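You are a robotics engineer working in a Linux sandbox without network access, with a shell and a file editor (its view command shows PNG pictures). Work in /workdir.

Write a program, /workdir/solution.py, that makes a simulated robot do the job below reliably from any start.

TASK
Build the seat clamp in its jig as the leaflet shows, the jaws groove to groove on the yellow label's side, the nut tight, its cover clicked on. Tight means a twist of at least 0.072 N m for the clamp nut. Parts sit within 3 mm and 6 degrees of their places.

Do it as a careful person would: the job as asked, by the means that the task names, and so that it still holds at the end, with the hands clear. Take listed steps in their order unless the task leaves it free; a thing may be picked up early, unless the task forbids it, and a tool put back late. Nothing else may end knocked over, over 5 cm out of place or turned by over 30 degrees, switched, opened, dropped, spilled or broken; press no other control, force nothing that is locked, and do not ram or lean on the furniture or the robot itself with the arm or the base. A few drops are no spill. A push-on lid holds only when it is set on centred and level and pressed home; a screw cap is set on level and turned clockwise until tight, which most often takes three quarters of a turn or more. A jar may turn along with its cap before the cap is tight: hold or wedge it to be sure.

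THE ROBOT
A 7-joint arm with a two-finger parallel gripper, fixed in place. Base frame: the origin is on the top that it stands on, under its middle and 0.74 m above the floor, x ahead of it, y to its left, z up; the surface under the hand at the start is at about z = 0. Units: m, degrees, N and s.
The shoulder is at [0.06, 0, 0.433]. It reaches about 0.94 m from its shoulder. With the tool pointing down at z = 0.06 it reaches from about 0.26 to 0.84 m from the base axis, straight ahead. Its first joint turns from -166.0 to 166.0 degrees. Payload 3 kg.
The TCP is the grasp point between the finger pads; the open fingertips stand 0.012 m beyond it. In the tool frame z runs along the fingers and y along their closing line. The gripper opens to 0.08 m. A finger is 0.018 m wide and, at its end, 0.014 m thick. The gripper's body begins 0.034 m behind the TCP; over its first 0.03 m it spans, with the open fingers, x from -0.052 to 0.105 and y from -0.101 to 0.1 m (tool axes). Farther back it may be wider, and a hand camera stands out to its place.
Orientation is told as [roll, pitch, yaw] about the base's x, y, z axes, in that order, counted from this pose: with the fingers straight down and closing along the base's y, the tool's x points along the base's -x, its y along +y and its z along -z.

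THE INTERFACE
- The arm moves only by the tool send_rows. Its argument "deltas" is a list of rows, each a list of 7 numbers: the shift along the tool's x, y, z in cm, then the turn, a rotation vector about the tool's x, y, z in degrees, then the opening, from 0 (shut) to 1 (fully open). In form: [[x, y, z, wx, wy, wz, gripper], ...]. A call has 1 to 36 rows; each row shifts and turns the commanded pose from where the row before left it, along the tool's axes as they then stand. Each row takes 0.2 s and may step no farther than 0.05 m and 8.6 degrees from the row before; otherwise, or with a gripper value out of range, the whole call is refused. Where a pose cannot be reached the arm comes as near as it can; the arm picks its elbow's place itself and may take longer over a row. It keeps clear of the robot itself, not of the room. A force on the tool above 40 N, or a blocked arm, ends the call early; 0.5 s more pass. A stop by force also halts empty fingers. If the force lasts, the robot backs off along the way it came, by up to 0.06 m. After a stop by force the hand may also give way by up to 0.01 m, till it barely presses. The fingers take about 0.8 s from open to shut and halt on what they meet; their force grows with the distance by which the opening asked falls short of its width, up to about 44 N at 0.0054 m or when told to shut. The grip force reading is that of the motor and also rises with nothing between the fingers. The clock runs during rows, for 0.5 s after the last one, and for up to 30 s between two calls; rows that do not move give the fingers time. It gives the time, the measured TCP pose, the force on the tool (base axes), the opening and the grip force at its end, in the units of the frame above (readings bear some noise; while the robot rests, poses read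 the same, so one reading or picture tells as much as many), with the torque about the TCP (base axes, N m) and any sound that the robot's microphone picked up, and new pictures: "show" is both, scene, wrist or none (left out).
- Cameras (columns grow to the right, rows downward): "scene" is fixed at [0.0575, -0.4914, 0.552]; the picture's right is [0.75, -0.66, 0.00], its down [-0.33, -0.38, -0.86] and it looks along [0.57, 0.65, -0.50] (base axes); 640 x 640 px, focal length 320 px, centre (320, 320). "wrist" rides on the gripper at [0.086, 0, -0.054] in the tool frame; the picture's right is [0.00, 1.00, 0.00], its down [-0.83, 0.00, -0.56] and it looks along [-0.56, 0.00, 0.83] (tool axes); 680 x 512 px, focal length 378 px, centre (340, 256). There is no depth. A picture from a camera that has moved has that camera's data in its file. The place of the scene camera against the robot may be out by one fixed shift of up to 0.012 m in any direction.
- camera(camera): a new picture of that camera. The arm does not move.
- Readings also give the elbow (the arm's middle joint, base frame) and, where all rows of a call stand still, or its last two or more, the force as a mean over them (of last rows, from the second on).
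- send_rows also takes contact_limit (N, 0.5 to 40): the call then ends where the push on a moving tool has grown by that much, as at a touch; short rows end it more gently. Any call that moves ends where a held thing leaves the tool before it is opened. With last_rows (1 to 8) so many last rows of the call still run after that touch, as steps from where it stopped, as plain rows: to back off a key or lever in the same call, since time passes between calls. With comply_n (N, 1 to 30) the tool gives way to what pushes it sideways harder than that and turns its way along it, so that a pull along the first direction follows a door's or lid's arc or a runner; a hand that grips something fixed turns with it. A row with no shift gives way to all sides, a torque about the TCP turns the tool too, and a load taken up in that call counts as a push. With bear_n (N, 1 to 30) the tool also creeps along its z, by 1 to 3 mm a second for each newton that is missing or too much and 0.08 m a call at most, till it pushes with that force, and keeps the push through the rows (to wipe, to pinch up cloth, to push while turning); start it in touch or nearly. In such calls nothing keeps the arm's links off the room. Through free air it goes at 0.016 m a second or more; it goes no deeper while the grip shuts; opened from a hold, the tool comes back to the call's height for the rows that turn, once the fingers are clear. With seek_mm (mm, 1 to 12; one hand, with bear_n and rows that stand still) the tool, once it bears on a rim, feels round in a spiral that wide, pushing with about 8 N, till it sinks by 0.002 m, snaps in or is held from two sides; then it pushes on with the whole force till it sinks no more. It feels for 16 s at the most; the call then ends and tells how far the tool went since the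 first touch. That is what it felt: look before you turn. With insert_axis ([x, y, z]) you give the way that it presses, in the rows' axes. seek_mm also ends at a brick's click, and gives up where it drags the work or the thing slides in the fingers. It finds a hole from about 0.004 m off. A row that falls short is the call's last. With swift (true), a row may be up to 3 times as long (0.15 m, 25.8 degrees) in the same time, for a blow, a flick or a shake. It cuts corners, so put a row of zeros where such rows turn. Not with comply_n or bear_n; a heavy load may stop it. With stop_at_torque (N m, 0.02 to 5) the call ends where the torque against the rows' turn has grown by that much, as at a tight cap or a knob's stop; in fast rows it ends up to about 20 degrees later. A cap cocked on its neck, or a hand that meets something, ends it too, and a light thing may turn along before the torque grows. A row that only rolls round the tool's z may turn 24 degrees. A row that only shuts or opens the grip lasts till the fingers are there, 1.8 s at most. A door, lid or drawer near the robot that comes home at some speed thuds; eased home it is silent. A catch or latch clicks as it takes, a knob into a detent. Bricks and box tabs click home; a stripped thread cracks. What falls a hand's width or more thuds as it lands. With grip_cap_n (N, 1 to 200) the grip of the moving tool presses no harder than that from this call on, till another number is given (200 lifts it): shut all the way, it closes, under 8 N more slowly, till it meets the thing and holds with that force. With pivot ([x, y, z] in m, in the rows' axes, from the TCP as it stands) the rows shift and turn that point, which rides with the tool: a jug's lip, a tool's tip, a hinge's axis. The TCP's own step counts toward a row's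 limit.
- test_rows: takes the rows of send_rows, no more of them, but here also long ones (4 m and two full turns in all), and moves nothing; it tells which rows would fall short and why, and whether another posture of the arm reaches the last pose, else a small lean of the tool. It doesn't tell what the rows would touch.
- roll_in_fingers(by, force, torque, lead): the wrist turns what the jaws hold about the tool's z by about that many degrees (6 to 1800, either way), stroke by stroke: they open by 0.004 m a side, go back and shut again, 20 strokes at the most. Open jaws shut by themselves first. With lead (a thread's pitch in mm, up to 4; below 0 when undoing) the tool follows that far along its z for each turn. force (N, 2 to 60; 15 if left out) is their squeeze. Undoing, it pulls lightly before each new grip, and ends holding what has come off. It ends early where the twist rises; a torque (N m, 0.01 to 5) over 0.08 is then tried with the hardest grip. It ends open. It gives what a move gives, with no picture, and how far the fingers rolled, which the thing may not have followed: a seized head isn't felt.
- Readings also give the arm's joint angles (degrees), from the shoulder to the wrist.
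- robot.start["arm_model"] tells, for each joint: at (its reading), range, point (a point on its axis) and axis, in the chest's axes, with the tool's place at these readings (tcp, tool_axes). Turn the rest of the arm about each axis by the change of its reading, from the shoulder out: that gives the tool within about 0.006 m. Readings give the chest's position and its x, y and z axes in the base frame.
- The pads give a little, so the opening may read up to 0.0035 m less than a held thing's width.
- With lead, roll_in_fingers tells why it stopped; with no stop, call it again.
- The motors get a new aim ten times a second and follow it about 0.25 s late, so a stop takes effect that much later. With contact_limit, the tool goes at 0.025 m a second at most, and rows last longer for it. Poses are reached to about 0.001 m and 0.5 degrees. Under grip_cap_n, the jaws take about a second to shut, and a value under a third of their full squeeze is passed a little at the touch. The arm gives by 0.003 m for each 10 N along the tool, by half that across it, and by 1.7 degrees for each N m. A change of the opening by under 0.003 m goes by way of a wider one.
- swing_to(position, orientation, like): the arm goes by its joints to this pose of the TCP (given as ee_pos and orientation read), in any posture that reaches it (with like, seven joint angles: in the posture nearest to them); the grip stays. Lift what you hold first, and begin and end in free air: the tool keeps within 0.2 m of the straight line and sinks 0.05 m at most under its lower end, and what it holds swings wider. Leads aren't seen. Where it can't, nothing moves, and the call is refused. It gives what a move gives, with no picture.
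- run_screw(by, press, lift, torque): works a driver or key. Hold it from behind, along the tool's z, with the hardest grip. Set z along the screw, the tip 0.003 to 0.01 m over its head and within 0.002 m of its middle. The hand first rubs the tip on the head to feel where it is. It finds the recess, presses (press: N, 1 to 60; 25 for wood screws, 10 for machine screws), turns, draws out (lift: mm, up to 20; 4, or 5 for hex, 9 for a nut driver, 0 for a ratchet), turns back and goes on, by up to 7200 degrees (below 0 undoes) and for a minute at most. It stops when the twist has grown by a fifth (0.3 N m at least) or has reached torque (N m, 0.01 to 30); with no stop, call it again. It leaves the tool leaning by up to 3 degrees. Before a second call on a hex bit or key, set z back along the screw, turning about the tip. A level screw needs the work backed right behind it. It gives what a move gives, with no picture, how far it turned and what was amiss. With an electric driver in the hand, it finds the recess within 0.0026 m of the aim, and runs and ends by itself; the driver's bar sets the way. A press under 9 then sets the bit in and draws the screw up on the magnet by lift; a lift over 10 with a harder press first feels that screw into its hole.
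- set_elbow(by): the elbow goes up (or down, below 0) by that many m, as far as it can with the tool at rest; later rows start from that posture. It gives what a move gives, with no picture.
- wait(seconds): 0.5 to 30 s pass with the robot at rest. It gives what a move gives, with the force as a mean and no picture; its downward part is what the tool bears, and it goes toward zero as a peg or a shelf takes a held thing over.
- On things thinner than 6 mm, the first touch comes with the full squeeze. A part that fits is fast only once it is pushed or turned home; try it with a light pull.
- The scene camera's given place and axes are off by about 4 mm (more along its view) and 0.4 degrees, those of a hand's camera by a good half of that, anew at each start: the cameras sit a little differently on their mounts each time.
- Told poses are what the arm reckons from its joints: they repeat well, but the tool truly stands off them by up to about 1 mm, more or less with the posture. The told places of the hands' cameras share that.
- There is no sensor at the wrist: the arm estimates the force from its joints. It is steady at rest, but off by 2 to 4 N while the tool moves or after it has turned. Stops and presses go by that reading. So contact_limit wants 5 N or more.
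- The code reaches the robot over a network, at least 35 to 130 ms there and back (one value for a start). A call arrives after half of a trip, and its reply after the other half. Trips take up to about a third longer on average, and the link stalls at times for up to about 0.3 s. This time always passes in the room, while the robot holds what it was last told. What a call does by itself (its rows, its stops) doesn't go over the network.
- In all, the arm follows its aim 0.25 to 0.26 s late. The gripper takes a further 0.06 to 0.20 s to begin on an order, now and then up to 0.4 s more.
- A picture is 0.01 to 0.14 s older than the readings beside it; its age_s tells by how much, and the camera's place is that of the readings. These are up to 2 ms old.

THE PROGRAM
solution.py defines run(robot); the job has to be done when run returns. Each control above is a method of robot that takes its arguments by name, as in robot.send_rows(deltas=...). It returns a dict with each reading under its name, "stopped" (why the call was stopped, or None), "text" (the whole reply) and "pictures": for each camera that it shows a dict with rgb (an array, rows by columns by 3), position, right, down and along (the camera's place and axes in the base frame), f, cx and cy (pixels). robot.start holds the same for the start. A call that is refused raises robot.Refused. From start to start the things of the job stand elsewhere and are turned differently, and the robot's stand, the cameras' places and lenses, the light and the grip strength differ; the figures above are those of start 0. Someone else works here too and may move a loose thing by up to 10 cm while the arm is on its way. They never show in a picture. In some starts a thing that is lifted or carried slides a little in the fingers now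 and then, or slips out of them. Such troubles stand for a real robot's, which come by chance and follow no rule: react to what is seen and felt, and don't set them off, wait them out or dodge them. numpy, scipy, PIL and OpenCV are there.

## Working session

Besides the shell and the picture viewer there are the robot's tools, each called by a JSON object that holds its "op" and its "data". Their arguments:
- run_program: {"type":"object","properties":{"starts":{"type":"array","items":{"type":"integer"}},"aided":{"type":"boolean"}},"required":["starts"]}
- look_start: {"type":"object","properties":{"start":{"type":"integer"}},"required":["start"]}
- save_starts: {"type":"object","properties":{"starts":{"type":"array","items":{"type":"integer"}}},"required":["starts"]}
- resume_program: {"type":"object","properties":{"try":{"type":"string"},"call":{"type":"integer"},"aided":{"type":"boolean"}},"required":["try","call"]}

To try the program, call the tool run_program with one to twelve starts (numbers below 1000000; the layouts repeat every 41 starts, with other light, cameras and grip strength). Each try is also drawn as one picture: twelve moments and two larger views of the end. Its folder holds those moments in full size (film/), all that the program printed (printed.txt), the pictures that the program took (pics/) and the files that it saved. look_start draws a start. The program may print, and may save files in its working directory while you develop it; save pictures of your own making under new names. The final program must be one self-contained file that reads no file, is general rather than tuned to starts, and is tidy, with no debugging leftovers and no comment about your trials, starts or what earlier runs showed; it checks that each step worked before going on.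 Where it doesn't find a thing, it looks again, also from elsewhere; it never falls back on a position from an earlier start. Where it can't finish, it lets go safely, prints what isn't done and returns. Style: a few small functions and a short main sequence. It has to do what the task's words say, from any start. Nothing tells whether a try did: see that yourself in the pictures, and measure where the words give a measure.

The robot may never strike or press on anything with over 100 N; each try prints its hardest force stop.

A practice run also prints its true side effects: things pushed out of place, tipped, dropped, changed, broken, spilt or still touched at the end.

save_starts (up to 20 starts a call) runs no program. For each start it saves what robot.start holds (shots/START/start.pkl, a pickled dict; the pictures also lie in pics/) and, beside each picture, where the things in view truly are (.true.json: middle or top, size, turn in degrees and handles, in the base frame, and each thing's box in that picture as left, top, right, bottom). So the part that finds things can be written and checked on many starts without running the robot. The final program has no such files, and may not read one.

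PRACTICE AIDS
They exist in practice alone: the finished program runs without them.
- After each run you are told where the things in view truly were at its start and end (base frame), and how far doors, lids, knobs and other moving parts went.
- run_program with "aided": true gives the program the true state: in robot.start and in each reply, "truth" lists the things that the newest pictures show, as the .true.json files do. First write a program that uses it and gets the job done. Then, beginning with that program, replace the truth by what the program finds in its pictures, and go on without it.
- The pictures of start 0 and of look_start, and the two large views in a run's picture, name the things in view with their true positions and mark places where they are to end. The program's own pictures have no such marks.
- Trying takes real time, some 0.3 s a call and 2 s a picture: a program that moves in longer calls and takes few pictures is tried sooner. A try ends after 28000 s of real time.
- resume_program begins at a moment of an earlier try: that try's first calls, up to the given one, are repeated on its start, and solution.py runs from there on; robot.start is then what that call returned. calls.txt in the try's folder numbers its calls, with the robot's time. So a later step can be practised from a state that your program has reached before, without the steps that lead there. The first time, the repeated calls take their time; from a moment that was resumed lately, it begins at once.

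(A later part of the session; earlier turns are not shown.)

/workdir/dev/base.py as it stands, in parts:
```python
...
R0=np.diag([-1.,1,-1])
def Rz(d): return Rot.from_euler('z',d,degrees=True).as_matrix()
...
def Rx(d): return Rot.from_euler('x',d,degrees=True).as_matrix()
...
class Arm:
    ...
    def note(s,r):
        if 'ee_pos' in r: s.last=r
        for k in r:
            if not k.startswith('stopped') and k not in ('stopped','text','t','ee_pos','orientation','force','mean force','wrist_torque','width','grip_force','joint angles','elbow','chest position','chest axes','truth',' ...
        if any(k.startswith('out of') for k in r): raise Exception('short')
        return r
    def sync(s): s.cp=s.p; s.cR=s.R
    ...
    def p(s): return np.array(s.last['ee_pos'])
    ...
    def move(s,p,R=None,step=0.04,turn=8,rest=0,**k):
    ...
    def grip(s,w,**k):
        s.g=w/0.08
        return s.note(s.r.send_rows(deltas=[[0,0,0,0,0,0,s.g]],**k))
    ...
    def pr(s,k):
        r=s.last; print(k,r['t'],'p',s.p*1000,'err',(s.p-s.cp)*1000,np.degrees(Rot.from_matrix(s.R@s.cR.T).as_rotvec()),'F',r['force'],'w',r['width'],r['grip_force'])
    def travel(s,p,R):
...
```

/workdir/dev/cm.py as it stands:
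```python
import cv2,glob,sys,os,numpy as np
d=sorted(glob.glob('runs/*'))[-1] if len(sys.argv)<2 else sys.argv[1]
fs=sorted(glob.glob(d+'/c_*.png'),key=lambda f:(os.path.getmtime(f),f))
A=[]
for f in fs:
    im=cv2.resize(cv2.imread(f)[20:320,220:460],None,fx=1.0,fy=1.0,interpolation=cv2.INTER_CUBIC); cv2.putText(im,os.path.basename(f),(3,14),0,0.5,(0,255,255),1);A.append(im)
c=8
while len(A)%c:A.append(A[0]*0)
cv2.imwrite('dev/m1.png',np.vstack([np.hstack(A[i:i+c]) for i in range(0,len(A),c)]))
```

{"op": "run_program", "data": {"starts": [1,20], "aided": true}}

```text
start 1: the program ran to its end; ended at 46 s after 34 calls; force stops 0; side effects: none; picture: runs/010_start1/film.png
truly, at the start (base frame, m): square bolt middle [0.202, -0.647, 0.049], turned 135.0 degrees; washer middle [0.301, -0.506, 0.025], turned 135.0 degrees; black jaw middle [0.351, -0.554, 0.028], turned 135.0 degrees; silver jaw middle [0.295, -0.61, 0.028], turned -45.0 degrees; post band middle [0.135, -0.683, 0.024], turned -112.0 degrees; silver jaw middle [0.026, -0.342, 0.028], turned 135.0 degrees; black jaw middle [0.083, -0.285, 0.028], turned -45.0 degrees; washer middle [0.131, -0.336, 0.025], turned 135.0 degrees; clamp nut middle [0.074, -0.392, 0.028], turned 135.0 degrees; nut cover middle [0.112, -0.576, 0.019], turned 6.0 degrees; clamp jig middle [0.159, -0.477, 0.033], turned 135.0 degrees; clamp work board middle [0.138, -0.499, 0.015], turned 135.0 degrees
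truly, at the end (base frame, m): square bolt middle [0.202, -0.647, 0.049], turned 135.0 degrees; washer middle [0.301, -0.506, 0.025], turned 135.0 degrees; black jaw middle [0.351, -0.554, 0.028], turned 135.0 degrees; silver jaw middle [0.295, -0.61, 0.028], turned -45.0 degrees; post band middle [0.135, -0.683, 0.024], turned -112.0 degrees; silver jaw middle [0.026, -0.342, 0.028], turned 135.0 degrees; black jaw middle [0.083, -0.285, 0.028], turned -45.0 degrees; washer middle [0.131, -0.336, 0.025], turned 135.0 degrees; clamp nut middle [0.074, -0.392, 0.028], turned 135.0 degrees; nut cover middle [0.112, -0.576, 0.019], turned 6.0 degrees; clamp jig middle [0.159, -0.477, 0.033], turned 135.0 degrees; clamp work board middle [0.138, -0.499, 0.015], turned 135.0 degrees; clamp leaflet middle [-0.082, -0.666, 0.133], turned 134.0 degrees
silver jaw [ 0.03 -0.34  0.03] 0 39 38.8 0.11 every row is in reach
['stopped', 'text', 'every row is in reach', 'truth', 'pictures']
silver jaw [ 0.03 -0.34  0.03] 45 -6 -5.1 0.42 every row is in reach
silver jaw [ 0.03 -0.34  0.03] 90 -51 -48.7 0.12 every row is in reach
silver jaw [ 0.03 -0.34  0.03] 135 -96 -90.7 0.13 every row is in reach
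silver jaw [ 0.03 -0.34  0.03] 180 -141 -133.9 0.34 every row is in reach
silver jaw [ 0.03 -0.34  0.03] 225 -186 -175.8 0.12 every row is in reach
silver jaw [ 0.03 -0.34  0.03] 270 129 -208.7 0.09 every row is in reach
silver jaw [ 0.03 -0.34  0.03] 315 84 84.7 0.1 every row is in reach

black jaw [ 0.08 -0.28  0.03] 0 50 53.0 0.45 every row is in reach
black jaw [ 0.08 -0.28  0.03] 45 5 9.3 0.13 every row is in reach
black jaw [ 0.08 -0.28  0.03] 90 -40 -32.9 0.12 every row is in reach
black jaw [ 0.08 -0.28  0.03] 135 -85 -74.0 0.44 every row is in reach
black jaw [ 0.08 -0.28  0.03] 180 -130 -115.2 0.15 every row is in reach
black jaw [ 0.08 -0.28  0.03] 225 -175 -156.6 0.15 every row is in reach
black jaw [ 0.08 -0.28  0.03] 270 -220 -195.7 0.65 every row is in reach
black jaw [ 0.08 -0.28  0.03] 315 95 97.1 0.41 every row is in reach

start 20: the program ran to its end; ended at 38 s after 33 calls; force stops 0; side effects: none; picture: runs/010_start20/film.png
truly, at the start (base frame, m): square bolt middle [0.165, 0.65, 0.049], turned -90.0 degrees; washer middle [-0.005, 0.62, 0.025], turned -90.0 degrees; black jaw middle [-0.007, 0.69, 0.028], turned -90.0 degrees; silver jaw middle [0.073, 0.69, 0.028], turned 90.0 degrees; post band middle [0.243, 0.371, 0.024], turned 62.0 degrees; silver jaw middle [0.073, 0.31, 0.028], turned -90.0 degrees; black jaw middle [-0.007, 0.31, 0.028], turned 90.0 degrees; washer middle [-0.005, 0.38, 0.025], turned -90.0 degrees; clamp nut middle [0.075, 0.38, 0.028], turned -90.0 degrees; nut cover middle [0.179, 0.323, 0.019], turned 86.0 degrees; clamp jig middle [0.075, 0.5, 0.033], turned -90.0 degrees; clamp work board middle [0.105, 0.5, 0.015], turned -90.0 degrees; clamp leaflet middle [0.38, 0.5, 0.133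], turned -90.0 degrees
truly, at the end (base frame, m): square bolt middle [0.165, 0.65, 0.049], turned -90.0 degrees; washer middle [-0.005, 0.62, 0.025], turned -90.0 degrees; black jaw middle [-0.007, 0.69, 0.028], turned -90.0 degrees; silver jaw middle [0.073, 0.69, 0.028], turned 90.0 degrees; post band middle [0.243, 0.371, 0.024], turned 62.0 degrees; silver jaw middle [0.073, 0.31, 0.028], turned -90.0 degrees; black jaw middle [-0.007, 0.31, 0.028], turned 90.0 degrees; washer middle [-0.005, 0.38, 0.025], turned -90.0 degrees; clamp nut middle [0.075, 0.38, 0.028], turned -90.0 degrees; nut cover middle [0.179, 0.323, 0.019], turned 86.0 degrees; clamp jig middle [0.075, 0.5, 0.033], turned -90.0 degrees; clamp work board middle [0.105, 0.5, 0.015], turned -90.0 degrees; clamp leaflet middle [0.38, 0.5, 0.133], turned -90.0 degrees
silver jaw [0.07 0.31 0.03] 0 88 85.9 0.36 would fall short: row 2 (row 2: the arm would meet the robot's body; short by 0.032 m and 0.0 degrees; no clear posture reaches the last pose from her
['stopped', 'text', 'would fall short', 'truth', 'pictures']
silver jaw [0.07 0.31 0.03] 45 43 43.5 0.17 every row is in reach
silver jaw [0.07 0.31 0.03] 90 -2 0.9 0.74 would fall short: row 2 (row 2: the arm would meet the robot's body; short by 0.019 m and 0.0 degrees; no clear posture reaches the last pose from her
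silver jaw [0.07 0.31 0.03] 135 -47 -42.4 0.16 every row is in reach
silver jaw [0.07 0.31 0.03] 180 -92 -85.2 0.41 would fall short: row 2 (row 2: the arm would meet the robot's body; short by 0.031 m and 0.0 degrees; no clear posture reaches the last pose from her
silver jaw [0.07 0.31 0.03] 225 -137 -128.2 0.38 every row is in reach
silver jaw [0.07 0.31 0.03] 270 -182 -169.6 0.18 every row is in reach
silver jaw [0.07 0.31 0.03] 315 133 -208.8 0.13 every row is in reach

black jaw [-0.01  0.31  0.03] 0 102 104.8 0.39 would fall short: row 2 (row 2: the arm would meet the robot's body; short by 0.032 m and 0.0 degrees; no clear posture reaches the last pose from her
black jaw [-0.01  0.31  0.03] 45 57 61.6 0.5 every row is in reach
black jaw [-0.01  0.31  0.03] 90 12 17.3 0.51 would fall short: row 2 (row 2: the arm would meet the robot's body; short by 0.019 m and 0.0 degrees; no clear posture reaches the last pose from her
black jaw [-0.01  0.31  0.03] 135 -33 -25.2 0.19 every row is in reach
black jaw [-0.01  0.31  0.03] 180 -78 -66.7 0.84 would fall short: row 2 (row 2: the arm would meet the robot's body; short by 0.031 m and 0.0 degrees; no clear posture reaches the last pose from her
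black jaw [-0.01  0.31  0.03] 225 -123 -108.5 0.18 every row is in reach
black jaw [-0.01  0.31  0.03] 270 -168 -149.3 0.19 every row is in reach
black jaw [-0.01  0.31  0.03] 315 -213 -189.2 0.52 every row is in reach
```

```bash
cd /workdir; cat > dev/t5.py <<'E'
def run(robot):
    a=Arm(robot)
    B=Rz(-90); O=np.array([0.255,0.5,0])
    W=lambda x,y,z: O+B@np.array([x,y,z])
    RT=B@Rz(90)@R0
    def shot(k,names):
        r=robot.camera(camera='wrist'); cv2.imwrite(f'c_{k}.png',r['pictures']['wrist']['rgb'][::-1,::-1,::-1])
        a.pr(k)
        for t in r['truth']:
            if t['name'] in names and np.linalg.norm(np.array(t['centre'][:2])-a.p[:2])<0.04: print('      ',t['name'],t['centre'],t['yaw'],t['tilt'],t['foot_top_z'])
        return r
    def pick(k,name,p,w,R=RT,H=0.15):
        a.g=(w+0.014)/0.08
        a.move([*a.cp[:2],H]); a.travel([*p[:2],H],R); a.move(p+[0,0,0.02]); a.move(p,step=0.01,rest=1)
        a.grip(0); a.move(p+[0,0,0.015],step=0.005); shot(k+'0',[name]); a.move([*p[:2],H])
    def put(k,name,z0,z1,w,off=(0,0),H=0.15,R=RT):
        a.travel(W(off[0],-0.04+off[1],H),R); a.move(W(off[0],-0.04+off[1],z0),step=0.015,rest=1)
        if k=='band': shot(k+'1',[name])
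        a.move(W(off[0],-0.04+off[1],z1),step=0.004,contact_limit=6); shot(k+'2',[name])
        if w: a.grip(w+0.008); a.move([*a.cp[:2],0.125]); shot(k+'3',[name])
    Rb=Rz(127)@Rx(5); c=np.array([0.082,0.39,0.012])
    pick('band','post band',c+Rb@[0,0.006,0.017],0.022,Rb@Rz(90)@R0,H=0.16); put('band','post band',0.132,0.077,0.022,off=(0,0.0215),H=0.16)
    pick('s2','silver jaw',W(0.19,-0.03,0.036),0.03); put('s2','silver jaw',0.118,0.08,0.03)
    pick('b2','black jaw',W(0.19,-0.1118,0.036),0.033,Rz(270)@RT); put('b2','black jaw',0.118,0.088,0.033,off=(0,-0.0018),R=Rz(270)@RT)
    pick('w2','washer',W(0.12,-0.11,0.034),0.022); put('w2','washer',0.116,0.098,0.022)
    pick('n','clamp nut',W(0.12,-0.03,0.039),0.013); put('n','clamp nut',0.12,0.104,0)
    print(robot.roll_in_fingers(by=1800,force=15,torque=0.08,lead=1.25)['text'])
    a.note(robot.wait(seconds=0.5)); a.sync()
    shot('n3',['clamp nut','square bolt','washer'])
E
cat dev/base.py dev/t5.py > solution.py
```

```text
(no output)
```

{"op": "resume_program", "data": {"try": "007_start3", "call": 63, "aided": true}}

```text
start 3: the program ran to its end; ended at 227 s after 80 calls; force stops 0; side effects: none; picture: runs/011_start3/film.png
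truly, at the start (base frame, m): square bolt middle [0.315, 0.65, 0.049], turned -90.0 degrees; washer middle [0.145, 0.62, 0.025], turned -90.0 degrees; black jaw middle [0.143, 0.69, 0.028], turned -90.0 degrees; silver jaw middle [0.223, 0.69, 0.028], turned 90.0 degrees; post band middle [0.082, 0.39, 0.012], turned 127.0 degrees; silver jaw middle [0.223, 0.31, 0.028], turned -90.0 degrees; black jaw middle [0.143, 0.31, 0.028], turned 90.0 degrees; washer middle [0.145, 0.38, 0.025], turned -90.0 degrees; clamp nut middle [0.225, 0.38, 0.028], turned -90.0 degrees; nut cover middle [0.393, 0.461, 0.019], turned 137.0 degrees; clamp jig middle [0.225, 0.5, 0.033], turned -90.0 degrees; clamp work board middle [0.255, 0.5, 0.015], turned -90.0 degrees; clamp leaflet middle [0.523, 0.499, 0.133], turned -90.0 degrees
truly, at the end (base frame, m): square bolt middle [0.215, 0.5, 0.061], turned -94.0 degrees; black jaw middle [0.213, 0.5, 0.04], turned -95.0 degrees; silver jaw middle [0.213, 0.5, 0.047], turned 85.0 degrees; post band middle [0.231, 0.5, 0.061], turned -91.0 degrees; silver jaw middle [0.213, 0.5, 0.075], turned -93.0 degrees; black jaw middle [0.213, 0.5, 0.083], turned 87.0 degrees; washer middle [0.215, 0.5, 0.087], turned -92.0 degrees; clamp nut middle [0.215, 0.5, 0.096], turned 20.0 degrees; nut cover middle [0.393, 0.461, 0.019], turned 137.0 degrees; clamp jig middle [0.225, 0.5, 0.033], turned -90.0 degrees; clamp work board middle [0.255, 0.5, 0.015], turned -90.0 degrees; clamp leaflet middle [0.523, 0.499, 0.133], turned -90.0 degrees
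0.071, 0.079]
s23 109.5 p [214.7 499.6 124.9] err [-0.3 -0.4 -0.1] [ 0.2 -0.  -0.2] F [0.2, 1.6, -2.3] w 0.0382 0.2
       silver jaw [0.213, 0.5, 0.047] 89.0 180 [0.043, 0.051]
       silver jaw [0.213, 0.501, 0.075] -90.0 0 [0.071, 0.079]
b20 123.4 p [142.9 309.8  50.7] err [-0.3 -0.2 -0.3] [0.2 0.  0.1] F [-1.7, 0.2, -0.8] w 0.0329 24.2
       black jaw [0.144, 0.31, 0.043] 90.0 180 [0.039, 0.046]
   STOP stopped in row 8: the force on the tool changed by as much as was aske
b22 130.2 p [212.8 501.   90.8] err [-0.4  1.  -0. ] [0.2 0.1 0.1] F [0.1, -0.7, 0.0] w 0.0329 24.2
       black jaw [0.213, 0.5, 0.04] -91.0 1 [0.036, 0.043]
       black jaw [0.214, 0.501, 0.083] 90.0 180 [0.08, 0.087]
b23 132.1 p [211.9 500.1 125. ] err [-1.3  0.1  0. ] [0.2 0.1 0.1] F [0.1, 0.6, -2.0] w 0.0409 0.2
       black jaw [0.213, 0.5, 0.04] -91.0 1 [0.036, 0.043]
       black jaw [0.213, 0.501, 0.083] 90.0 179 [0.079, 0.086]
w20 146.0 p [144.6 380.5  48.9] err [-0.4  0.5 -0.1] [ 0.1 -0.1  0.1] F [2.0, -0.1, -4.0] w 0.0214 23.7
       washer [0.145, 0.381, 0.04] -90.0 0 [0.039, 0.041]
w22 151.6 p [214.3 500.1  98.7] err [-0.7  0.1  0.7] [ 0.1 -0.1  0.1] F [0.2, -0.4, 0.3] w 0.0214 23.4
       washer [0.215, 0.5, 0.09] -90.0 0 [0.089, 0.091]
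w23 153.6 p [214.7 500.5 125.1] err [-0.3  0.5  0.1] [ 0.2 -0.1  0.1] F [0.3, 1.7, -0.5] w 0.0304 0.1
       washer [0.215, 0.5, 0.087] -90.0 1 [0.086, 0.088]
n0 161.0 p [223.9 379.8  53.5] err [-1.1 -0.2 -0.5] [ 0.2 -0.1  0.1] F [-0.2, 1.0, -2.2] w 0.0124 24.2
       clamp nut [0.225, 0.38, 0.043] -88.0 1 [0.038, 0.047]
   STOP stopped in row 4: the force on the tool changed by as much as was aske
n2 166.1 p [214.9 500.4 110.5] err [-0.1  0.4 -0. ] [ 0.1 -0.1  0.1] F [0.1, -0.7, 0.6] w 0.0124 24.1
       clamp nut [0.215, 0.501, 0.1] -89.0 1 [0.096, 0.104]
t: 225.8
ee_pos: [0.2144, 0.4991, 0.1077]
orientation: [-0.4, 0.9, -70.2]
force: [1.9, -0.3, -2.8]
mean force: [1.88, -0.2, -2.65]
wrist_torque: [0.15, 0.27, -0.06]
width: 0.0216
grip_force: 0.1
joint angles: [95.7, 34.9, -18.8, 128.4, 33.6, 21.0, 118.6]
elbow: [0.0621, 0.246, 0.6479]
chest position: [0.0002, 0.0001, 0.4331]
chest axes: [[1.0, 0.0, 0.0], [0.0, 1.0, 0.0], [0.0, 0.0, 1.0]]
fingers rolled: 970.0
strokes: 6
n3 226.9 p [214.4 499.1 107.7] err [0. 0. 0.] [0. 0. 0.] F [1.8, -0.1, -2.8] w 0.0216 0.1
       square bolt [0.215, 0.5, 0.061] -94.0 0 [0.024, 0.098]
       washer [0.215, 0.5, 0.087] -92.0 1 [0.086, 0.088]
       clamp nut [0.215, 0.5, 0.096] 20.0 0 [0.092, 0.1]
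```

```bash
cd /workdir; head -26 $(ls -d runs/* | tail -1)/printed.txt | sed 's/ err.* F / F /'; python3 dev/cm.py
```

```text
band0 78.2 p [ 77.9 387.6  44.9] F [-1.4, 0.9, 1.2] w 0.0217 24.4
       post band [0.082, 0.39, 0.027] 127.0 5 [0.012, 0.043]
band1 87.4 p [236.1 500.2 132.7] F [0.2, 0.7, -0.8] w 0.0217 23.8
       post band [0.231, 0.5, 0.116] -89.0 0 [0.102, 0.129]
   STOP stopped in row 14: the force on the tool changed by as much as was ask
band2 91.2 p [236.1 500.   78.5] F [0.0, 0.7, -0.3] w 0.0217 23.9
       post band [0.231, 0.5, 0.062] -89.0 0 [0.048, 0.075]
band3 93.3 p [235.5 500.  125. ] F [0.0, -0.7, -0.9] w 0.0298 0.0
       post band [0.231, 0.5, 0.061] -90.0 0 [0.048, 0.075]
s20 100.2 p [224.6 310.1  50.5] F [-0.3, 1.0, -2.0] w 0.0292 23.8
       silver jaw [0.223, 0.31, 0.043] -90.0 0 [0.039, 0.047]
   STOP stopped in row 10: the force on the tool changed by as much as was ask
s22 107.3 p [214.8 500.7  82.5] F [0.9, 1.2, 0.6] w 0.0292 23.7
       silver jaw [0.213, 0.5, 0.047] 89.0 180 [0.043, 0.051]
       silver jaw [0.213, 0.501, 0.075] -90.0 0 [0.071, 0.079]
s23 109.5 p [214.7 499.6 124.9] F [0.2, 1.6, -2.3] w 0.0382 0.2
       silver jaw [0.213, 0.5, 0.047] 89.0 180 [0.043, 0.051]
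       silver jaw [0.213, 0.501, 0.075] -90.0 0 [0.071, 0.079]
b20 123.4 p [142.9 309.8  50.7] F [-1.7, 0.2, -0.8] w 0.0329 24.2
       black jaw [0.144, 0.31, 0.043] 90.0 180 [0.039, 0.046]
   STOP stopped in row 8: the force on the tool changed by as much as was aske
b22 130.2 p [212.8 501.   90.8] F [0.1, -0.7, 0.0] w 0.0329 24.2
       black jaw [0.213, 0.5, 0.04] -91.0 1 [0.036, 0.043]
       black jaw [0.214, 0.501, 0.083] 90.0 180 [0.08, 0.087]
b23 132.1 p [211.9 500.1 125. ] F [0.1, 0.6, -2.0] w 0.0409 0.2
       black jaw [0.213, 0.5, 0.04] -91.0 1 [0.036, 0.043]
```

View /workdir/dev/m1.png

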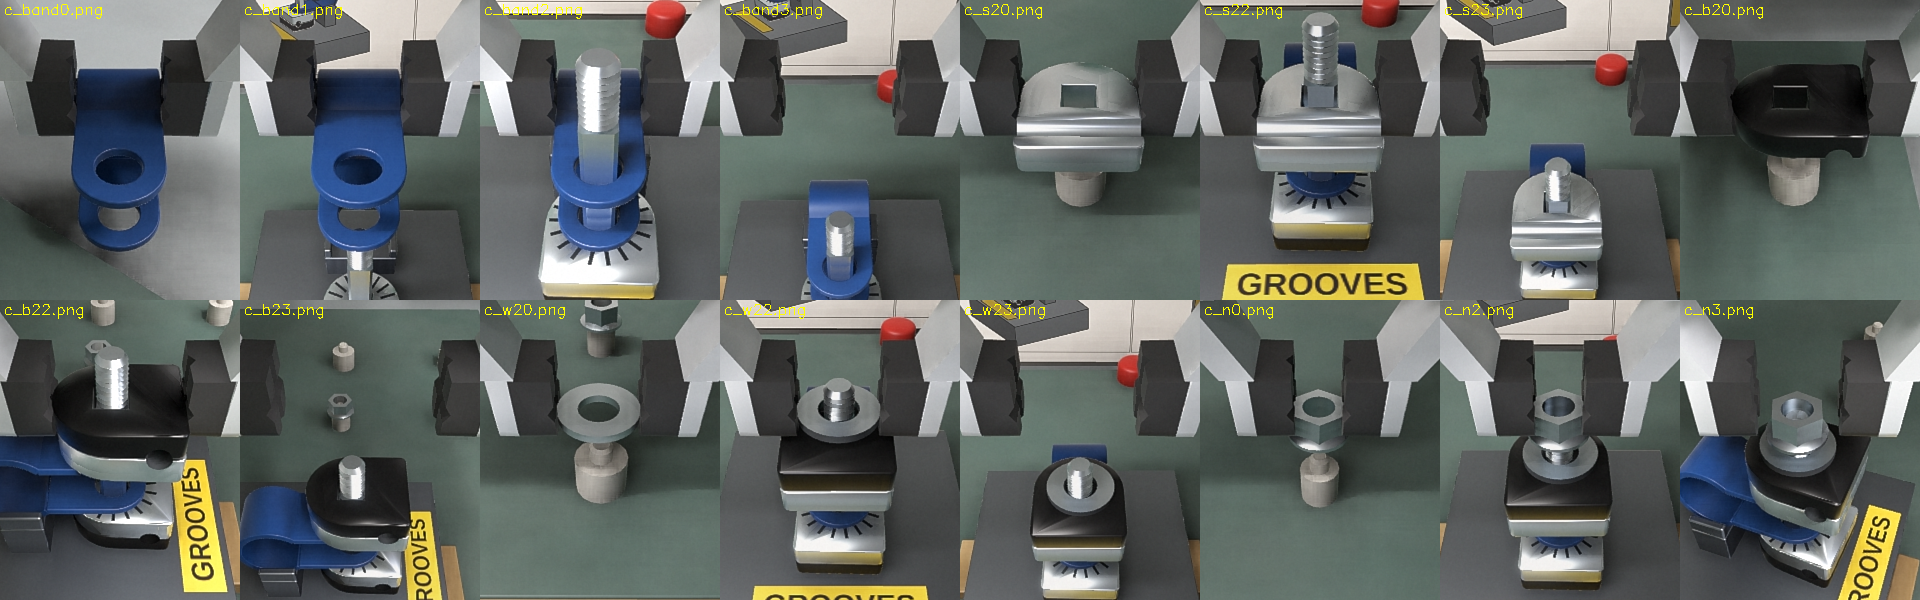

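```bash
cd /workdir; head -n -9 dev/t5.py > dev/t7.py; cat >> dev/t7.py <<'E'
    ALL=['clamp nut','square bolt','washer','black jaw','silver jaw','post band','nut cover']
    for i in range(3):
        r=a.note(robot.roll_in_fingers(by=1800,force=15,torque=0.08,lead=1.25)); print(r['stopped'],r['wrist_torque'],r['joint angles']); a.sync()
        shot(f'n{i}',ALL if r['stopped'] else ['clamp nut'])
        if r['stopped']: break
    pick('c','nut cover',np.array([0.393,0.461,0.029]),0.024); put('c','nut cover',0.122,0.10,0)
    r=a.note(robot.send_rows(deltas=[[0]*7]*10,bear_n=20)); a.pr('bear'); shot('c4',['nut cover']); a.sync()
    a.grip(0.034); a.move(a.cp+[0,0,0.02]); shot('c5',['nut cover'])
E
cat dev/base.py dev/t7.py > solution.py; tail -3 runs/011_start3/calls.txt
```

```text
141 225.8 s roll_in_fingers
142 226.9 s wait
143 227.0 s camera
```

{"op": "resume_program", "data": {"try": "011_start3", "call": 142, "aided": true}}

```text
start 3: the program ran to its end; ended at 189 s after 19 calls; force stops 0; side effects: none; picture: runs/012_start3/film.png
truly, at the start (base frame, m): square bolt middle [0.315, 0.65, 0.049], turned -90.0 degrees; washer middle [0.145, 0.62, 0.025], turned -90.0 degrees; black jaw middle [0.143, 0.69, 0.028], turned -90.0 degrees; silver jaw middle [0.223, 0.69, 0.028], turned 90.0 degrees; post band middle [0.082, 0.39, 0.012], turned 127.0 degrees; silver jaw middle [0.223, 0.31, 0.028], turned -90.0 degrees; black jaw middle [0.143, 0.31, 0.028], turned 90.0 degrees; washer middle [0.145, 0.38, 0.025], turned -90.0 degrees; clamp nut middle [0.225, 0.38, 0.028], turned -90.0 degrees; nut cover middle [0.393, 0.461, 0.019], turned 137.0 degrees; clamp jig middle [0.225, 0.5, 0.033], turned -90.0 degrees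; clamp work board middle [0.255, 0.5, 0.015], turned -90.0 degrees; clamp leaflet middle [0.523, 0.499, 0.133], turned -90.0 degrees
truly, at the end (base frame, m): square bolt middle [0.215, 0.5, 0.061], turned -90.0 degrees; black jaw middle [0.213, 0.499, 0.04], turned -91.0 degrees; silver jaw middle [0.213, 0.499, 0.047], turned 89.0 degrees; post band middle [0.231, 0.5, 0.061], turned -90.0 degrees; silver jaw middle [0.213, 0.499, 0.075], turned -89.0 degrees; black jaw middle [0.143, 0.31, 0.028], turned 90.0 degrees; washer middle [0.145, 0.38, 0.025], turned -90.0 degrees; clamp nut middle [0.225, 0.38, 0.028], turned -90.0 degrees; nut cover middle [0.215, 0.5, 0.097], turned 139.0 degrees; clamp jig middle [0.225, 0.5, 0.033], turned -90.0 degrees; clamp work board middle [0.255, 0.5, 0.015], turned -90.0 degrees; clamp leaflet middle [0.523, 0.499, 0.133], turned -90.0 degrees
   ## fingers rolled 0.0
   ## strokes 0
the jaws are shut, and hold nothing [-0.01, -0.13, 0.13] [80.0, 29.3, -6.1, 130.7, 8.6, 20.3, 66.7]
n0 170.9 p [214.5 500.4 130.1] err [0. 0. 0.] [0. 0. 0.] F [-0.5, -0.7, 0.7] w 0.0 19.4
       square bolt [0.215, 0.5, 0.061] -90.0 0 [0.024, 0.098]
       black jaw [0.213, 0.5, 0.04] -91.0 0 [0.036, 0.043]
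       silver jaw [0.213, 0.5, 0.047] 89.0 180 [0.043, 0.051]
       post band [0.231, 0.5, 0.061] -90.0 0 [0.048, 0.075]
       silver jaw [0.212, 0.5, 0.075] -90.0 0 [0.071, 0.079]
c0 178.0 p [393.1 461.1  43.8] err [ 0.1  0.1 -0.2] [0.1 0.  0. ] F [0.6, -0.7, -0.9] w 0.0226 23.8
       nut cover [0.393, 0.461, 0.034] 137.0 0 [0.027, 0.04]
   ## heard snap
   STOP stopped in row 6: the force on the tool changed by as much as was aske
c2 183.8 p [215.6 499.9 106.7] err [ 0.6 -0.1 -0. ] [0. 0. 0.] F [-0.1, -0.3, 0.7] w 0.0226 23.8
       nut cover [0.215, 0.5, 0.097] 138.0 0 [0.09, 0.103]
bear 186.5 p [216.4 502.  103.1] err [ 1.4  2.  -3.6] [ 0.4 -0.1 -0.1] F [-1.0, -2.5, 19.0] w 0.0224 23.9
c4 186.5 p [216.4 502.  103.1] err [ 1.4  2.  -3.6] [ 0.4 -0.1 -0.1] F [-1.0, -2.5, 19.0] w 0.0224 23.9
       nut cover [0.216, 0.502, 0.097] 140.0 2 [0.09, 0.104]
c5 189.2 p [214.9 499.6 114.6] err [-1.5 -2.4 -8.5] [-0.5 -0.1 -0. ] F [-0.4, 1.5, -1.2] w 0.0344 0.0
       nut cover [0.215, 0.5, 0.097] 139.0 0 [0.09, 0.103]
```

```bash
cd /workdir; head -16 $(ls -d runs/* | tail -1)/printed.txt | sed 's/ err.* F / F /'; python3 dev/cm.py
```

```text
   ## fingers rolled 0.0
   ## strokes 0
the jaws are shut, and hold nothing [-0.01, -0.13, 0.13] [80.0, 29.3, -6.1, 130.7, 8.6, 20.3, 66.7]
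n0 170.9 p [214.5 500.4 130.1] F [-0.5, -0.7, 0.7] w 0.0 19.4
       square bolt [0.215, 0.5, 0.061] -90.0 0 [0.024, 0.098]
       black jaw [0.213, 0.5, 0.04] -91.0 0 [0.036, 0.043]
       silver jaw [0.213, 0.5, 0.047] 89.0 180 [0.043, 0.051]
       post band [0.231, 0.5, 0.061] -90.0 0 [0.048, 0.075]
       silver jaw [0.212, 0.5, 0.075] -90.0 0 [0.071, 0.079]
c0 178.0 p [393.1 461.1  43.8] F [0.6, -0.7, -0.9] w 0.0226 23.8
       nut cover [0.393, 0.461, 0.034] 137.0 0 [0.027, 0.04]
   ## heard snap
   STOP stopped in row 6: the force on the tool changed by as much as was aske
c2 183.8 p [215.6 499.9 106.7] F [-0.1, -0.3, 0.7] w 0.0226 23.8
       nut cover [0.215, 0.5, 0.097] 138.0 0 [0.09, 0.103]
bear 186.5 p [216.4 502.  103.1] F [-1.0, -2.5, 19.0] w 0.0224 23.9
```

View /workdir/dev/m1.png

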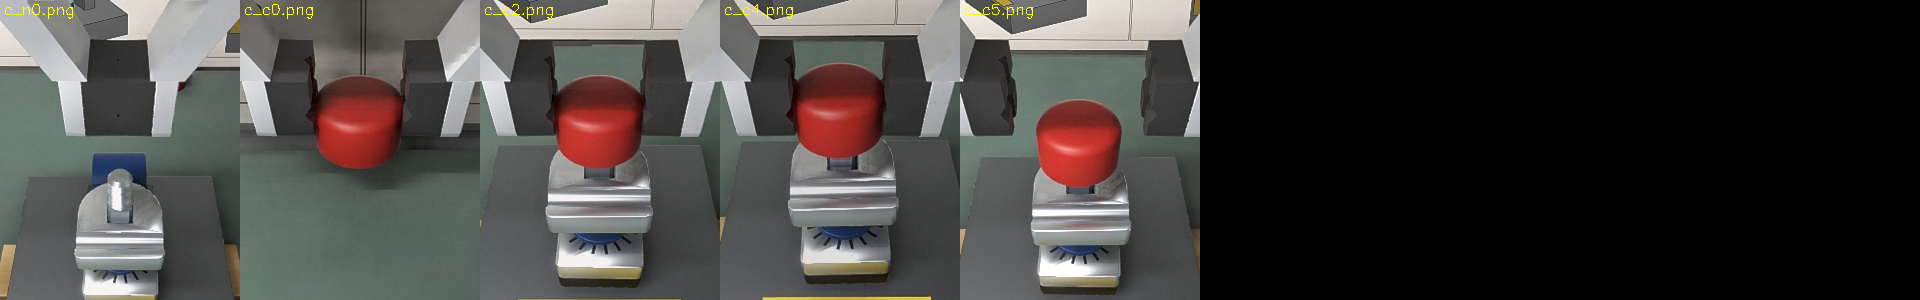

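```bash
cd /workdir; (head -n -9 dev/t5.py | sed "s/        a.pr(k)/        if k[0] not in 'nc': return\n        a.pr(k)/"; tail -4 dev/t4.py; tail -9 dev/t5.py | head -6; tail -8 dev/t7.py) > dev/t8.py; sed -i "s/r=a.note(robot.send_rows(deltas=\[\[0\]\*7\]\*10,bear_n=20)); a.pr('bear'); shot('c4',\['nut cover'\]); a.sync()/pass/; s/shot('c5',\['nut cover'\])/shot('c5',ALL)/" dev/t8.py; cat dev/base.py dev/t8.py > solution.py
```

```text
(no output)
```

{"op": "run_program", "data": {"starts": [3], "aided": true}}

```text
start 3: the program ran to its end; ended at 333 s after 158 calls; force stops 0; side effects: none; picture: runs/013_start3/film.png
truly, at the start (base frame, m): square bolt middle [0.315, 0.65, 0.049], turned -90.0 degrees; washer middle [0.145, 0.62, 0.025], turned -90.0 degrees; black jaw middle [0.143, 0.69, 0.028], turned -90.0 degrees; silver jaw middle [0.223, 0.69, 0.028], turned 90.0 degrees; post band middle [0.082, 0.39, 0.012], turned 127.0 degrees; silver jaw middle [0.223, 0.31, 0.028], turned -90.0 degrees; black jaw middle [0.143, 0.31, 0.028], turned 90.0 degrees; washer middle [0.145, 0.38, 0.025], turned -90.0 degrees; clamp nut middle [0.225, 0.38, 0.028], turned -90.0 degrees; nut cover middle [0.393, 0.461, 0.019], turned 137.0 degrees; clamp jig middle [0.225, 0.5, 0.033], turned -90.0 degrees; clamp work board middle [0.255, 0.5, 0.015], turned -90.0 degrees; clamp leaflet middle [0.523, 0.499, 0.133], turned -90.0 degrees
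truly, at the end (base frame, m): black jaw middle [0.213, 0.5, 0.04], turned -92.0 degrees; silver jaw middle [0.213, 0.5, 0.047], turned 88.0 degrees; post band middle [0.232, 0.5, 0.061], turned -89.0 degrees; silver jaw middle [0.213, 0.5, 0.075], turned -90.0 degrees; black jaw middle [0.213, 0.5, 0.083], turned 90.0 degrees; washer middle [0.215, 0.5, 0.087], turned -90.0 degrees; nut cover middle [0.215, 0.5, 0.097], turned 137.0 degrees; clamp jig middle [0.225, 0.5, 0.033], turned -90.0 degrees; clamp work board middle [0.255, 0.5, 0.015], turned -90.0 degrees; clamp leaflet middle [0.523, 0.499, 0.133], turned -90.0 degrees

   STOP stopped in row 4: the force on the tool changed by as much as was aske
n2 166.7 p [215.1 500.7 110.5] err [ 0.1  0.7 -0. ] [ 0.2 -0.  -0.2] F [-0.2, 0.5, 0.0] w 0.0124 23.8
       clamp nut [0.215, 0.501, 0.1] -90.0 1 [0.096, 0.104]
   ## fingers rolled 970.0
   ## strokes 6
None [0.23, 0.2, -0.18] [97.4, 35.3, -20.3, 128.2, 35.1, 21.3, 118.2]
n0 226.2 p [214.  499.1 107.7] err [0. 0. 0.] [0. 0. 0.] F [1.7, 0.5, -3.7] w 0.0216 0.1
       clamp nut [0.215, 0.5, 0.096] 20.0 0 [0.092, 0.1]
   ## fingers rolled 1080.0
   ## strokes 7
None [0.16, 0.36, 0.02] [96.0, 35.6, -18.9, 128.1, 34.8, 20.4, 118.8]
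n1 295.2 p [214.7 499.2 103.8] err [0. 0. 0.] [0. 0. 0.] F [1.6, 1.2, -2.5] w 0.0215 0.1
       clamp nut [0.215, 0.5, 0.093] 19.0 0 [0.089, 0.097]
   ## fingers rolled 111.0
   ## strokes 3
the twist at the wrist rose to the torque asked for [-0.22, -0.18, -0.06] [70.4, 33.2, 2.0, 129.9, -2.0, 16.4, 32.4]
n2 318.4 p [214.8 499.6 103.1] err [0. 0. 0.] [0. 0. 0.] F [-2.4, 1.0, -0.3] w 0.0216 0.1
       square bolt [0.215, 0.5, 0.061] -93.0 0 [0.024, 0.098]
       black jaw [0.213, 0.5, 0.04] -92.0 0 [0.036, 0.044]
       silver jaw [0.213, 0.5, 0.047] 88.0 180 [0.043, 0.052]
       post band [0.232, 0.5, 0.061] -89.0 0 [0.048, 0.075]
       silver jaw [0.213, 0.5, 0.075] -90.0 0 [0.071, 0.079]
       black jaw [0.213, 0.5, 0.083] 90.0 180 [0.079, 0.086]
       washer [0.215, 0.5, 0.087] -90.0 0 [0.086, 0.088]
       clamp nut [0.215, 0.5, 0.092] -107.0 0 [0.088, 0.096]
c0 325.6 p [392.6 461.1  43.5] err [-0.4  0.1 -0.5] [-0.   0.2  0.2] F [-0.1, 1.8, -2.5] w 0.0226 24.0
       nut cover [0.393, 0.461, 0.034] 137.0 1 [0.027, 0.04]
   ## heard snap
   STOP stopped in row 6: the force on the tool changed by as much as was aske
c2 331.4 p [215.  500.4 106.5] err [ 0.   0.4 -0. ] [-0.1  0.1  0.2] F [0.4, 0.2, 0.4] w 0.0226 24.1
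       nut cover [0.215, 0.501, 0.097] 137.0 1 [0.09, 0.104]
c5 333.4 p [214.1 500.2 127.1] err [-0.9  0.2  0.6] [-0.   0.1  0.2] F [0.9, 0.7, -2.0] w 0.0336 0.0
       square bolt [0.215, 0.5, 0.061] -93.0 0 [0.024, 0.098]
       black jaw [0.213, 0.5, 0.04] -92.0 0 [0.036, 0.044]
       silver jaw [0.213, 0.5, 0.047] 88.0 180 [0.043, 0.052]
       post band [0.232, 0.5, 0.061] -89.0 0 [0.048, 0.075]
       silver jaw [0.213, 0.5, 0.075] -90.0 0 [0.071, 0.079]
       black jaw [0.213, 0.5, 0.083] 90.0 180 [0.079, 0.086]
       washer [0.215, 0.5, 0.087] -90.0 0 [0.086, 0.088]
       nut cover [0.215, 0.5, 0.097] 137.0 0 [0.09, 0.103]
```

```bash
cd /workdir; head -36 $(ls -d runs/* | tail -1)/printed.txt | sed 's/ err.* F / F /'
```

```text
   STOP stopped in row 3: the force on the tool changed by as much as was aske
   STOP stopped in row 14: the force on the tool changed by as much as was ask
   STOP stopped in row 4: the force on the tool changed by as much as was aske
   STOP stopped in row 8: the force on the tool changed by as much as was aske
n0 161.3 p [224.8 380.4  54.8] F [-1.0, 1.3, -1.3] w 0.0124 23.8
       clamp nut [0.225, 0.381, 0.044] -90.0 0 [0.04, 0.048]
   STOP stopped in row 4: the force on the tool changed by as much as was aske
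n2 166.7 p [215.1 500.7 110.5] F [-0.2, 0.5, 0.0] w 0.0124 23.8
       clamp nut [0.215, 0.501, 0.1] -90.0 1 [0.096, 0.104]
   ## fingers rolled 970.0
   ## strokes 6
None [0.23, 0.2, -0.18] [97.4, 35.3, -20.3, 128.2, 35.1, 21.3, 118.2]
n0 226.2 p [214.  499.1 107.7] F [1.7, 0.5, -3.7] w 0.0216 0.1
       clamp nut [0.215, 0.5, 0.096] 20.0 0 [0.092, 0.1]
   ## fingers rolled 1080.0
   ## strokes 7
None [0.16, 0.36, 0.02] [96.0, 35.6, -18.9, 128.1, 34.8, 20.4, 118.8]
n1 295.2 p [214.7 499.2 103.8] F [1.6, 1.2, -2.5] w 0.0215 0.1
       clamp nut [0.215, 0.5, 0.093] 19.0 0 [0.089, 0.097]
   ## fingers rolled 111.0
   ## strokes 3
the twist at the wrist rose to the torque asked for [-0.22, -0.18, -0.06] [70.4, 33.2, 2.0, 129.9, -2.0, 16.4, 32.4]
n2 318.4 p [214.8 499.6 103.1] F [-2.4, 1.0, -0.3] w 0.0216 0.1
       square bolt [0.215, 0.5, 0.061] -93.0 0 [0.024, 0.098]
       black jaw [0.213, 0.5, 0.04] -92.0 0 [0.036, 0.044]
       silver jaw [0.213, 0.5, 0.047] 88.0 180 [0.043, 0.052]
       post band [0.232, 0.5, 0.061] -89.0 0 [0.048, 0.075]
       silver jaw [0.213, 0.5, 0.075] -90.0 0 [0.071, 0.079]
       black jaw [0.213, 0.5, 0.083] 90.0 180 [0.079, 0.086]
       washer [0.215, 0.5, 0.087] -90.0 0 [0.086, 0.088]
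       clamp nut [0.215, 0.5, 0.092] -107.0 0 [0.088, 0.096]
c0 325.6 p [392.6 461.1  43.5] F [-0.1, 1.8, -2.5] w 0.0226 24.0
       nut cover [0.393, 0.461, 0.034] 137.0 1 [0.027, 0.04]
   ## heard snap
   STOP stopped in row 6: the force on the tool changed by as much as was aske
c2 331.4 p [215.  500.4 106.5] F [0.4, 0.2, 0.4] w 0.0226 24.1
```

```bash
cd /workdir; for d in runs/*; do echo $d $(stat -c '%w' $d | cut -c12-19) $(stat -c '%y' $d | cut -c12-19) $(tail -1 $d/calls.txt); done; ls -la --time-style=full-iso runs/013_start3/c_*0.png runs/013_start3/c_n*.png | awk '{print substr($7,1,8),$9}' | sort; which gcc g++ cc; python3 -V
```

```text
runs/003_start3 21:19:15 21:19:41 20 13.8 s camera
runs/004_start3 21:20:30 21:22:22 88 90.8 s send_rows
runs/005_start3 21:23:31 21:24:52 48 57.1 s wait
runs/006_start3 21:27:09 21:28:25 84 73.6 s send_rows
runs/007_start3 21:30:39 21:33:00 64 65.9 s camera
runs/008_start3 21:35:34 21:40:29 143 153.0 s camera
runs/009_start3 21:41:30 21:43:01 100 111.7 s send_rows
runs/010_start1 21:44:26 21:45:15 34 45.8 s test_rows
runs/010_start20 21:44:25 21:45:08 33 38.0 s test_rows
runs/011_start3 21:45:54 21:52:50 143 227.0 s camera
runs/012_start3 21:56:10 21:59:20 161 189.2 s camera
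runs/013_start3 22:01:34 22:16:09 158 333.5 s camera
22:01:46 runs/013_start3/c_bolt0.png
22:02:11 runs/013_start3/c_w10.png
22:02:40 runs/013_start3/c_b10.png
22:03:09 runs/013_start3/c_s10.png
22:03:46 runs/013_start3/c_band0.png
22:04:44 runs/013_start3/c_s20.png
22:05:19 runs/013_start3/c_b20.png
22:05:55 runs/013_start3/c_w20.png
22:10:11 runs/013_start3/c_n0.png
22:10:11 runs/013_start3/c_n0.png
22:14:09 runs/013_start3/c_n1.png
22:15:18 runs/013_start3/c_n2.png
22:15:29 runs/013_start3/c_c0.png
Python 3.13.15which: no gcc in (/usr/local/sbin:/usr/local/bin:/usr/sbin:/usr/bin:/sbin:/bin)
which: no g++ in (/usr/local/sbin:/usr/local/bin:/usr/sbin:/usr/bin:/sbin:/bin)
which: no cc in (/usr/local/sbin:/usr/local/bin:/usr/sbin:/usr/bin:/sbin:/bin)
```

```bash
cd /workdir; cat > dev/truth.py <<'E'
import json,numpy as np,glob,cv2,pickle
def board_truth(things):
    b=[t for t in things if t['name']=='square bolt'][0]; a=np.radians(b['yaw'])
    R=np.array([[np.cos(a),-np.sin(a)],[np.sin(a),np.cos(a)]])
    return np.array(b['centre'][:2])-R@[-0.15,0.10],b['yaw']
def start_truth(i): return json.load(open(f'/workdir/shots/{i}/pics/000_scene.true.json'))['things']
E
cat > dev/coarse.py <<'E'
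import sys; sys.path.insert(0,'dev')
from truth import *
from scipy.spatial.transform import Rotation as Rot
def project(pic,P):
    q=(P-pic['position'])@np.array([pic['right'],pic['down'],pic['along']]).T
    return q[...,:2]/np.maximum(q[...,2:],1e-3)*pic['f']+[pic['cx'],pic['cy']]
def back(pic,uv,z):
    d=np.c_[(uv-[pic['cx'],pic['cy']])/pic['f'],np.ones(len(uv))]@np.array([pic['right'],pic['down'],pic['along']])
    return pic['position']+d*((z-pic['position'][2])/np.minimum(d[:,2:],-1e-3))
def samp(m,uv): return cv2.remap(m,uv[...,0].astype('f'),uv[...,1].astype('f'),cv2.INTER_LINEAR)
def find(pics):
    x,y=np.meshgrid(np.arange(-0.33,0.331,0.02),np.arange(-0.16,0.221,0.02)); x=x.ravel();y=y.ravel()
    inside=(abs(x)<0.28)&(abs(y-0.04)<0.15)&~((abs(x)<0.055)&(abs(y-0.01)<0.055))
    w=np.where(inside,1/inside.sum(),-1/(~inside).sum())
    yaws=np.arange(0,360,2); Rs=Rot.from_euler('z',yaws[:,None],degrees=True).as_matrix()
    L=np.array([0,-0.03,0.034])
    grid=(np.c_[x,y,x*0+0.012]-L)@Rs.transpose(0,2,1)
    out=[]
    for pic in pics:
        r,g,b=np.log(cv2.GaussianBlur(pic['rgb'].astype('f'),(0,0),0.8)+8).transpose(2,0,1)
        gr=g-0.65*r-0.35*b
        green=np.clip((gr-0.04)/0.06,0,1)*(gr<0.45)
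        yellow=(g-b>0.45)&(r-g<0.3)&(r-g>-0.1)
        n,lab,st,cen=cv2.connectedComponentsWithStats(cv2.morphologyEx(yellow.astype('u1'),cv2.MORPH_CLOSE,np.ones((3,3))))
        for k in range(1,n):
            if st[k,4]<5: continue
            c=back(pic,cen[k][None],0.034)[0]
            if np.hypot(*c[:2])>0.9: continue
            s=samp(green.astype('f'),project(pic,grid+c))@w
            j=s.argmax(); out.append((s[j],c-Rs[j]@L,yaws[j],np.mean((g-b)[lab==k]),st[k,4]))
    return sorted(out,key=lambda t:-t[0])
for i in range(40):
    s=pickle.load(open(f'shots/{i}/start.pkl','rb')); p,yaw=board_truth(start_truth(i))
    o=find([s['pictures']['scene']])
    print(i,' | '.join(f"{t[0]:.2f} d{np.linalg.norm(t[1][:2]-p)*1000:.0f} a{(t[2]-yaw+180)%360-180:.0f} y{t[3]:.2f} n{t[4]}" for t in o[:2]))
E
python3 dev/coarse.py
```

```text
0 0.71 d18 a1 y0.59 n21 | 0.20 d635 a91 y0.45 n7
1 0.86 d10 a1 y0.61 n105 | 0.26 d241 a131 y0.60 n75
2 0.89 d9 a-1 y0.71 n161 | 0.23 d249 a157 y0.48 n19
3 0.31 d737 a100 y0.46 n5 | 0.29 d729 a96 y0.46 n5
4 0.91 d2 a1 y0.62 n97 | 0.23 d242 a151 y0.47 n7
5 0.90 d7 a0 y0.67 n197 | 0.25 d236 a154 y0.55 n35
6 0.53 d14 a1 y0.54 n13 | 0.34 d798 a-83 y0.48 n25
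7 0.75 d8 a1 y0.78 n230
8 0.44 d2 a1 y0.55 n18 | 0.12 d687 a93 y0.46 n6
9 0.82 d12 a0 y0.59 n83 | 0.19 d273 a160 y0.51 n19
10 0.91 d3 a-1 y0.65 n242 | 0.28 d229 a-165 y0.48 n19
11 0.88 d6 a1 y0.66 n90 | 0.25 d254 a157 y0.48 n10
12 0.74 d4 a0 y0.67 n86 | 0.27 d230 a162 y0.50 n22
13 0.62 d13 a-1 y0.57 n25 | 0.01 d541 a-145 y0.47 n6
14 0.89 d2 a1 y0.65 n115 | 0.23 d252 a157 y0.51 n10
15 0.76 d9 a-1 y0.52 n14 | 0.01 d446 a-155 y0.48 n5
16 0.35 d12 a-1 y0.52 n12
17 0.70 d30 a1 y0.62 n29 | 0.10 d635 a-161 y0.48 n74
18 0.83 d9 a1 y0.76 n181 | 0.24 d234 a165 y0.57 n42
19 0.81 d5 a-1 y0.75 n194 | 0.20 d259 a133 y0.52 n26
20 0.64 d6 a0 y0.64 n112 | 0.26 d229 a154 y0.59 n84
21 0.82 d26 a0 y0.57 n62
22 0.90 d4 a-1 y0.75 n257 | 0.26 d243 a159 y0.55 n41
23 0.89 d12 a1 y0.68 n120
24 0.73 d21 a1 y0.56 n15 | 0.28 d735 a113 y0.46 n58
25 0.91 d3 a0 y0.77 n227 | 0.27 d220 a160 y0.54 n32
26 0.63 d4 a1 y0.69 n219 | 0.26 d227 a157 y0.66 n178
27 0.87 d7 a-1 y0.68 n101 | 0.23 d231 a155 y0.48 n5
28 0.88 d21 a1 y0.71 n184 | 0.23 d279 a135 y0.51 n24
29 0.81 d9 a1 y0.65 n131 | 0.24 d256 a155 y0.48 n14
30 0.90 d8 a-1 y0.71 n200 | 0.26 d226 a-161 y0.46 n5
31 0.85 d17 a1 y0.66 n98 | 0.23 d262 a157 y0.51 n26
32 0.73 d2 a-1 y0.69 n131
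33 0.87 d30 a1 y0.71 n170 | 0.27 d266 a173 y0.54 n26
34 0.82 d7 a0 y0.57 n61 | 0.12 d533 a170 y0.46 n5
35 0.89 d6 a1 y0.66 n99 | 0.22 d253 a137 y0.48 n6
36 0.85 d12 a1 y0.72 n253 | 0.26 d216 a-163 y0.46 n6
37 0.91 d4 a-1 y0.75 n191 | 0.22 d259 a137 y0.52 n23
38 0.78 d11 a1 y0.68 n124 | 0.21 d244 a157 y0.50 n22
39 0.47 d11 a-1 y0.53 n22 | 0.05 d539 a135 y0.48 n9
```

```bash
cd /workdir; df -h . | tail -1; python3 - <<'E'
import pickle,numpy as np,cv2
from scipy.spatial.transform import Rotation as Rot
np.set_printoptions(precision=3,suppress=True,linewidth=200)
R0=np.diag([-1.,1,-1]);A=[];ims=[]
for i in range(40):
    s=pickle.load(open(f'shots/{i}/start.pkl','rb'));p=s['pictures']['wrist']
    R=Rot.from_euler('xyz',s['orientation'],degrees=True).as_matrix()@R0
    C=np.array([p['right'],p['down'],p['along']]).T
    A.append([*(R.T@(np.array(p['position'])-s['ee_pos'])*1000),*Rot.from_matrix(R.T@C).as_euler('ZXY',degrees=True),p['f']])
    if i<8: ims.append(cv2.resize(p['rgb'][335:485,85:215],None,fx=1.8,fy=1.8,interpolation=cv2.INTER_CUBIC))
A=np.array(A);print(A.mean(0),A.std(0));print({k:(type(v),v) for k,v in p.items() if k!='rgb'})
cv2.imwrite('dev/m1.png',np.hstack(ims)[...,::-1])
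E
```

```text
/dev/vda        252G  1.7G   80G   2% /
[ 85.474   0.146 -54.363  89.994 -34.215  -0.003 378.3  ] [0.667 0.754 0.158 0.07  0.056 0.073 0.   ]
{'position': (<class 'numpy.ndarray'>, array([0.411, 0.26 , 0.332])), 'right': (<class 'numpy.ndarray'>, array([0.001, 1.   , 0.001])), 'down': (<class 'numpy.ndarray'>, array([ 0.828, -0.001,  0.561])), 'along': (<class 'numpy.ndarray'>, array([ 0.561, -0.   , -0.828])), 'f': (<class 'float'>, 378.3), 'cx': (<class 'float'>, 340.0), 'cy': (<class 'float'>, 256.0), 'age_s': (<class 'float'>, 0.052)}
```

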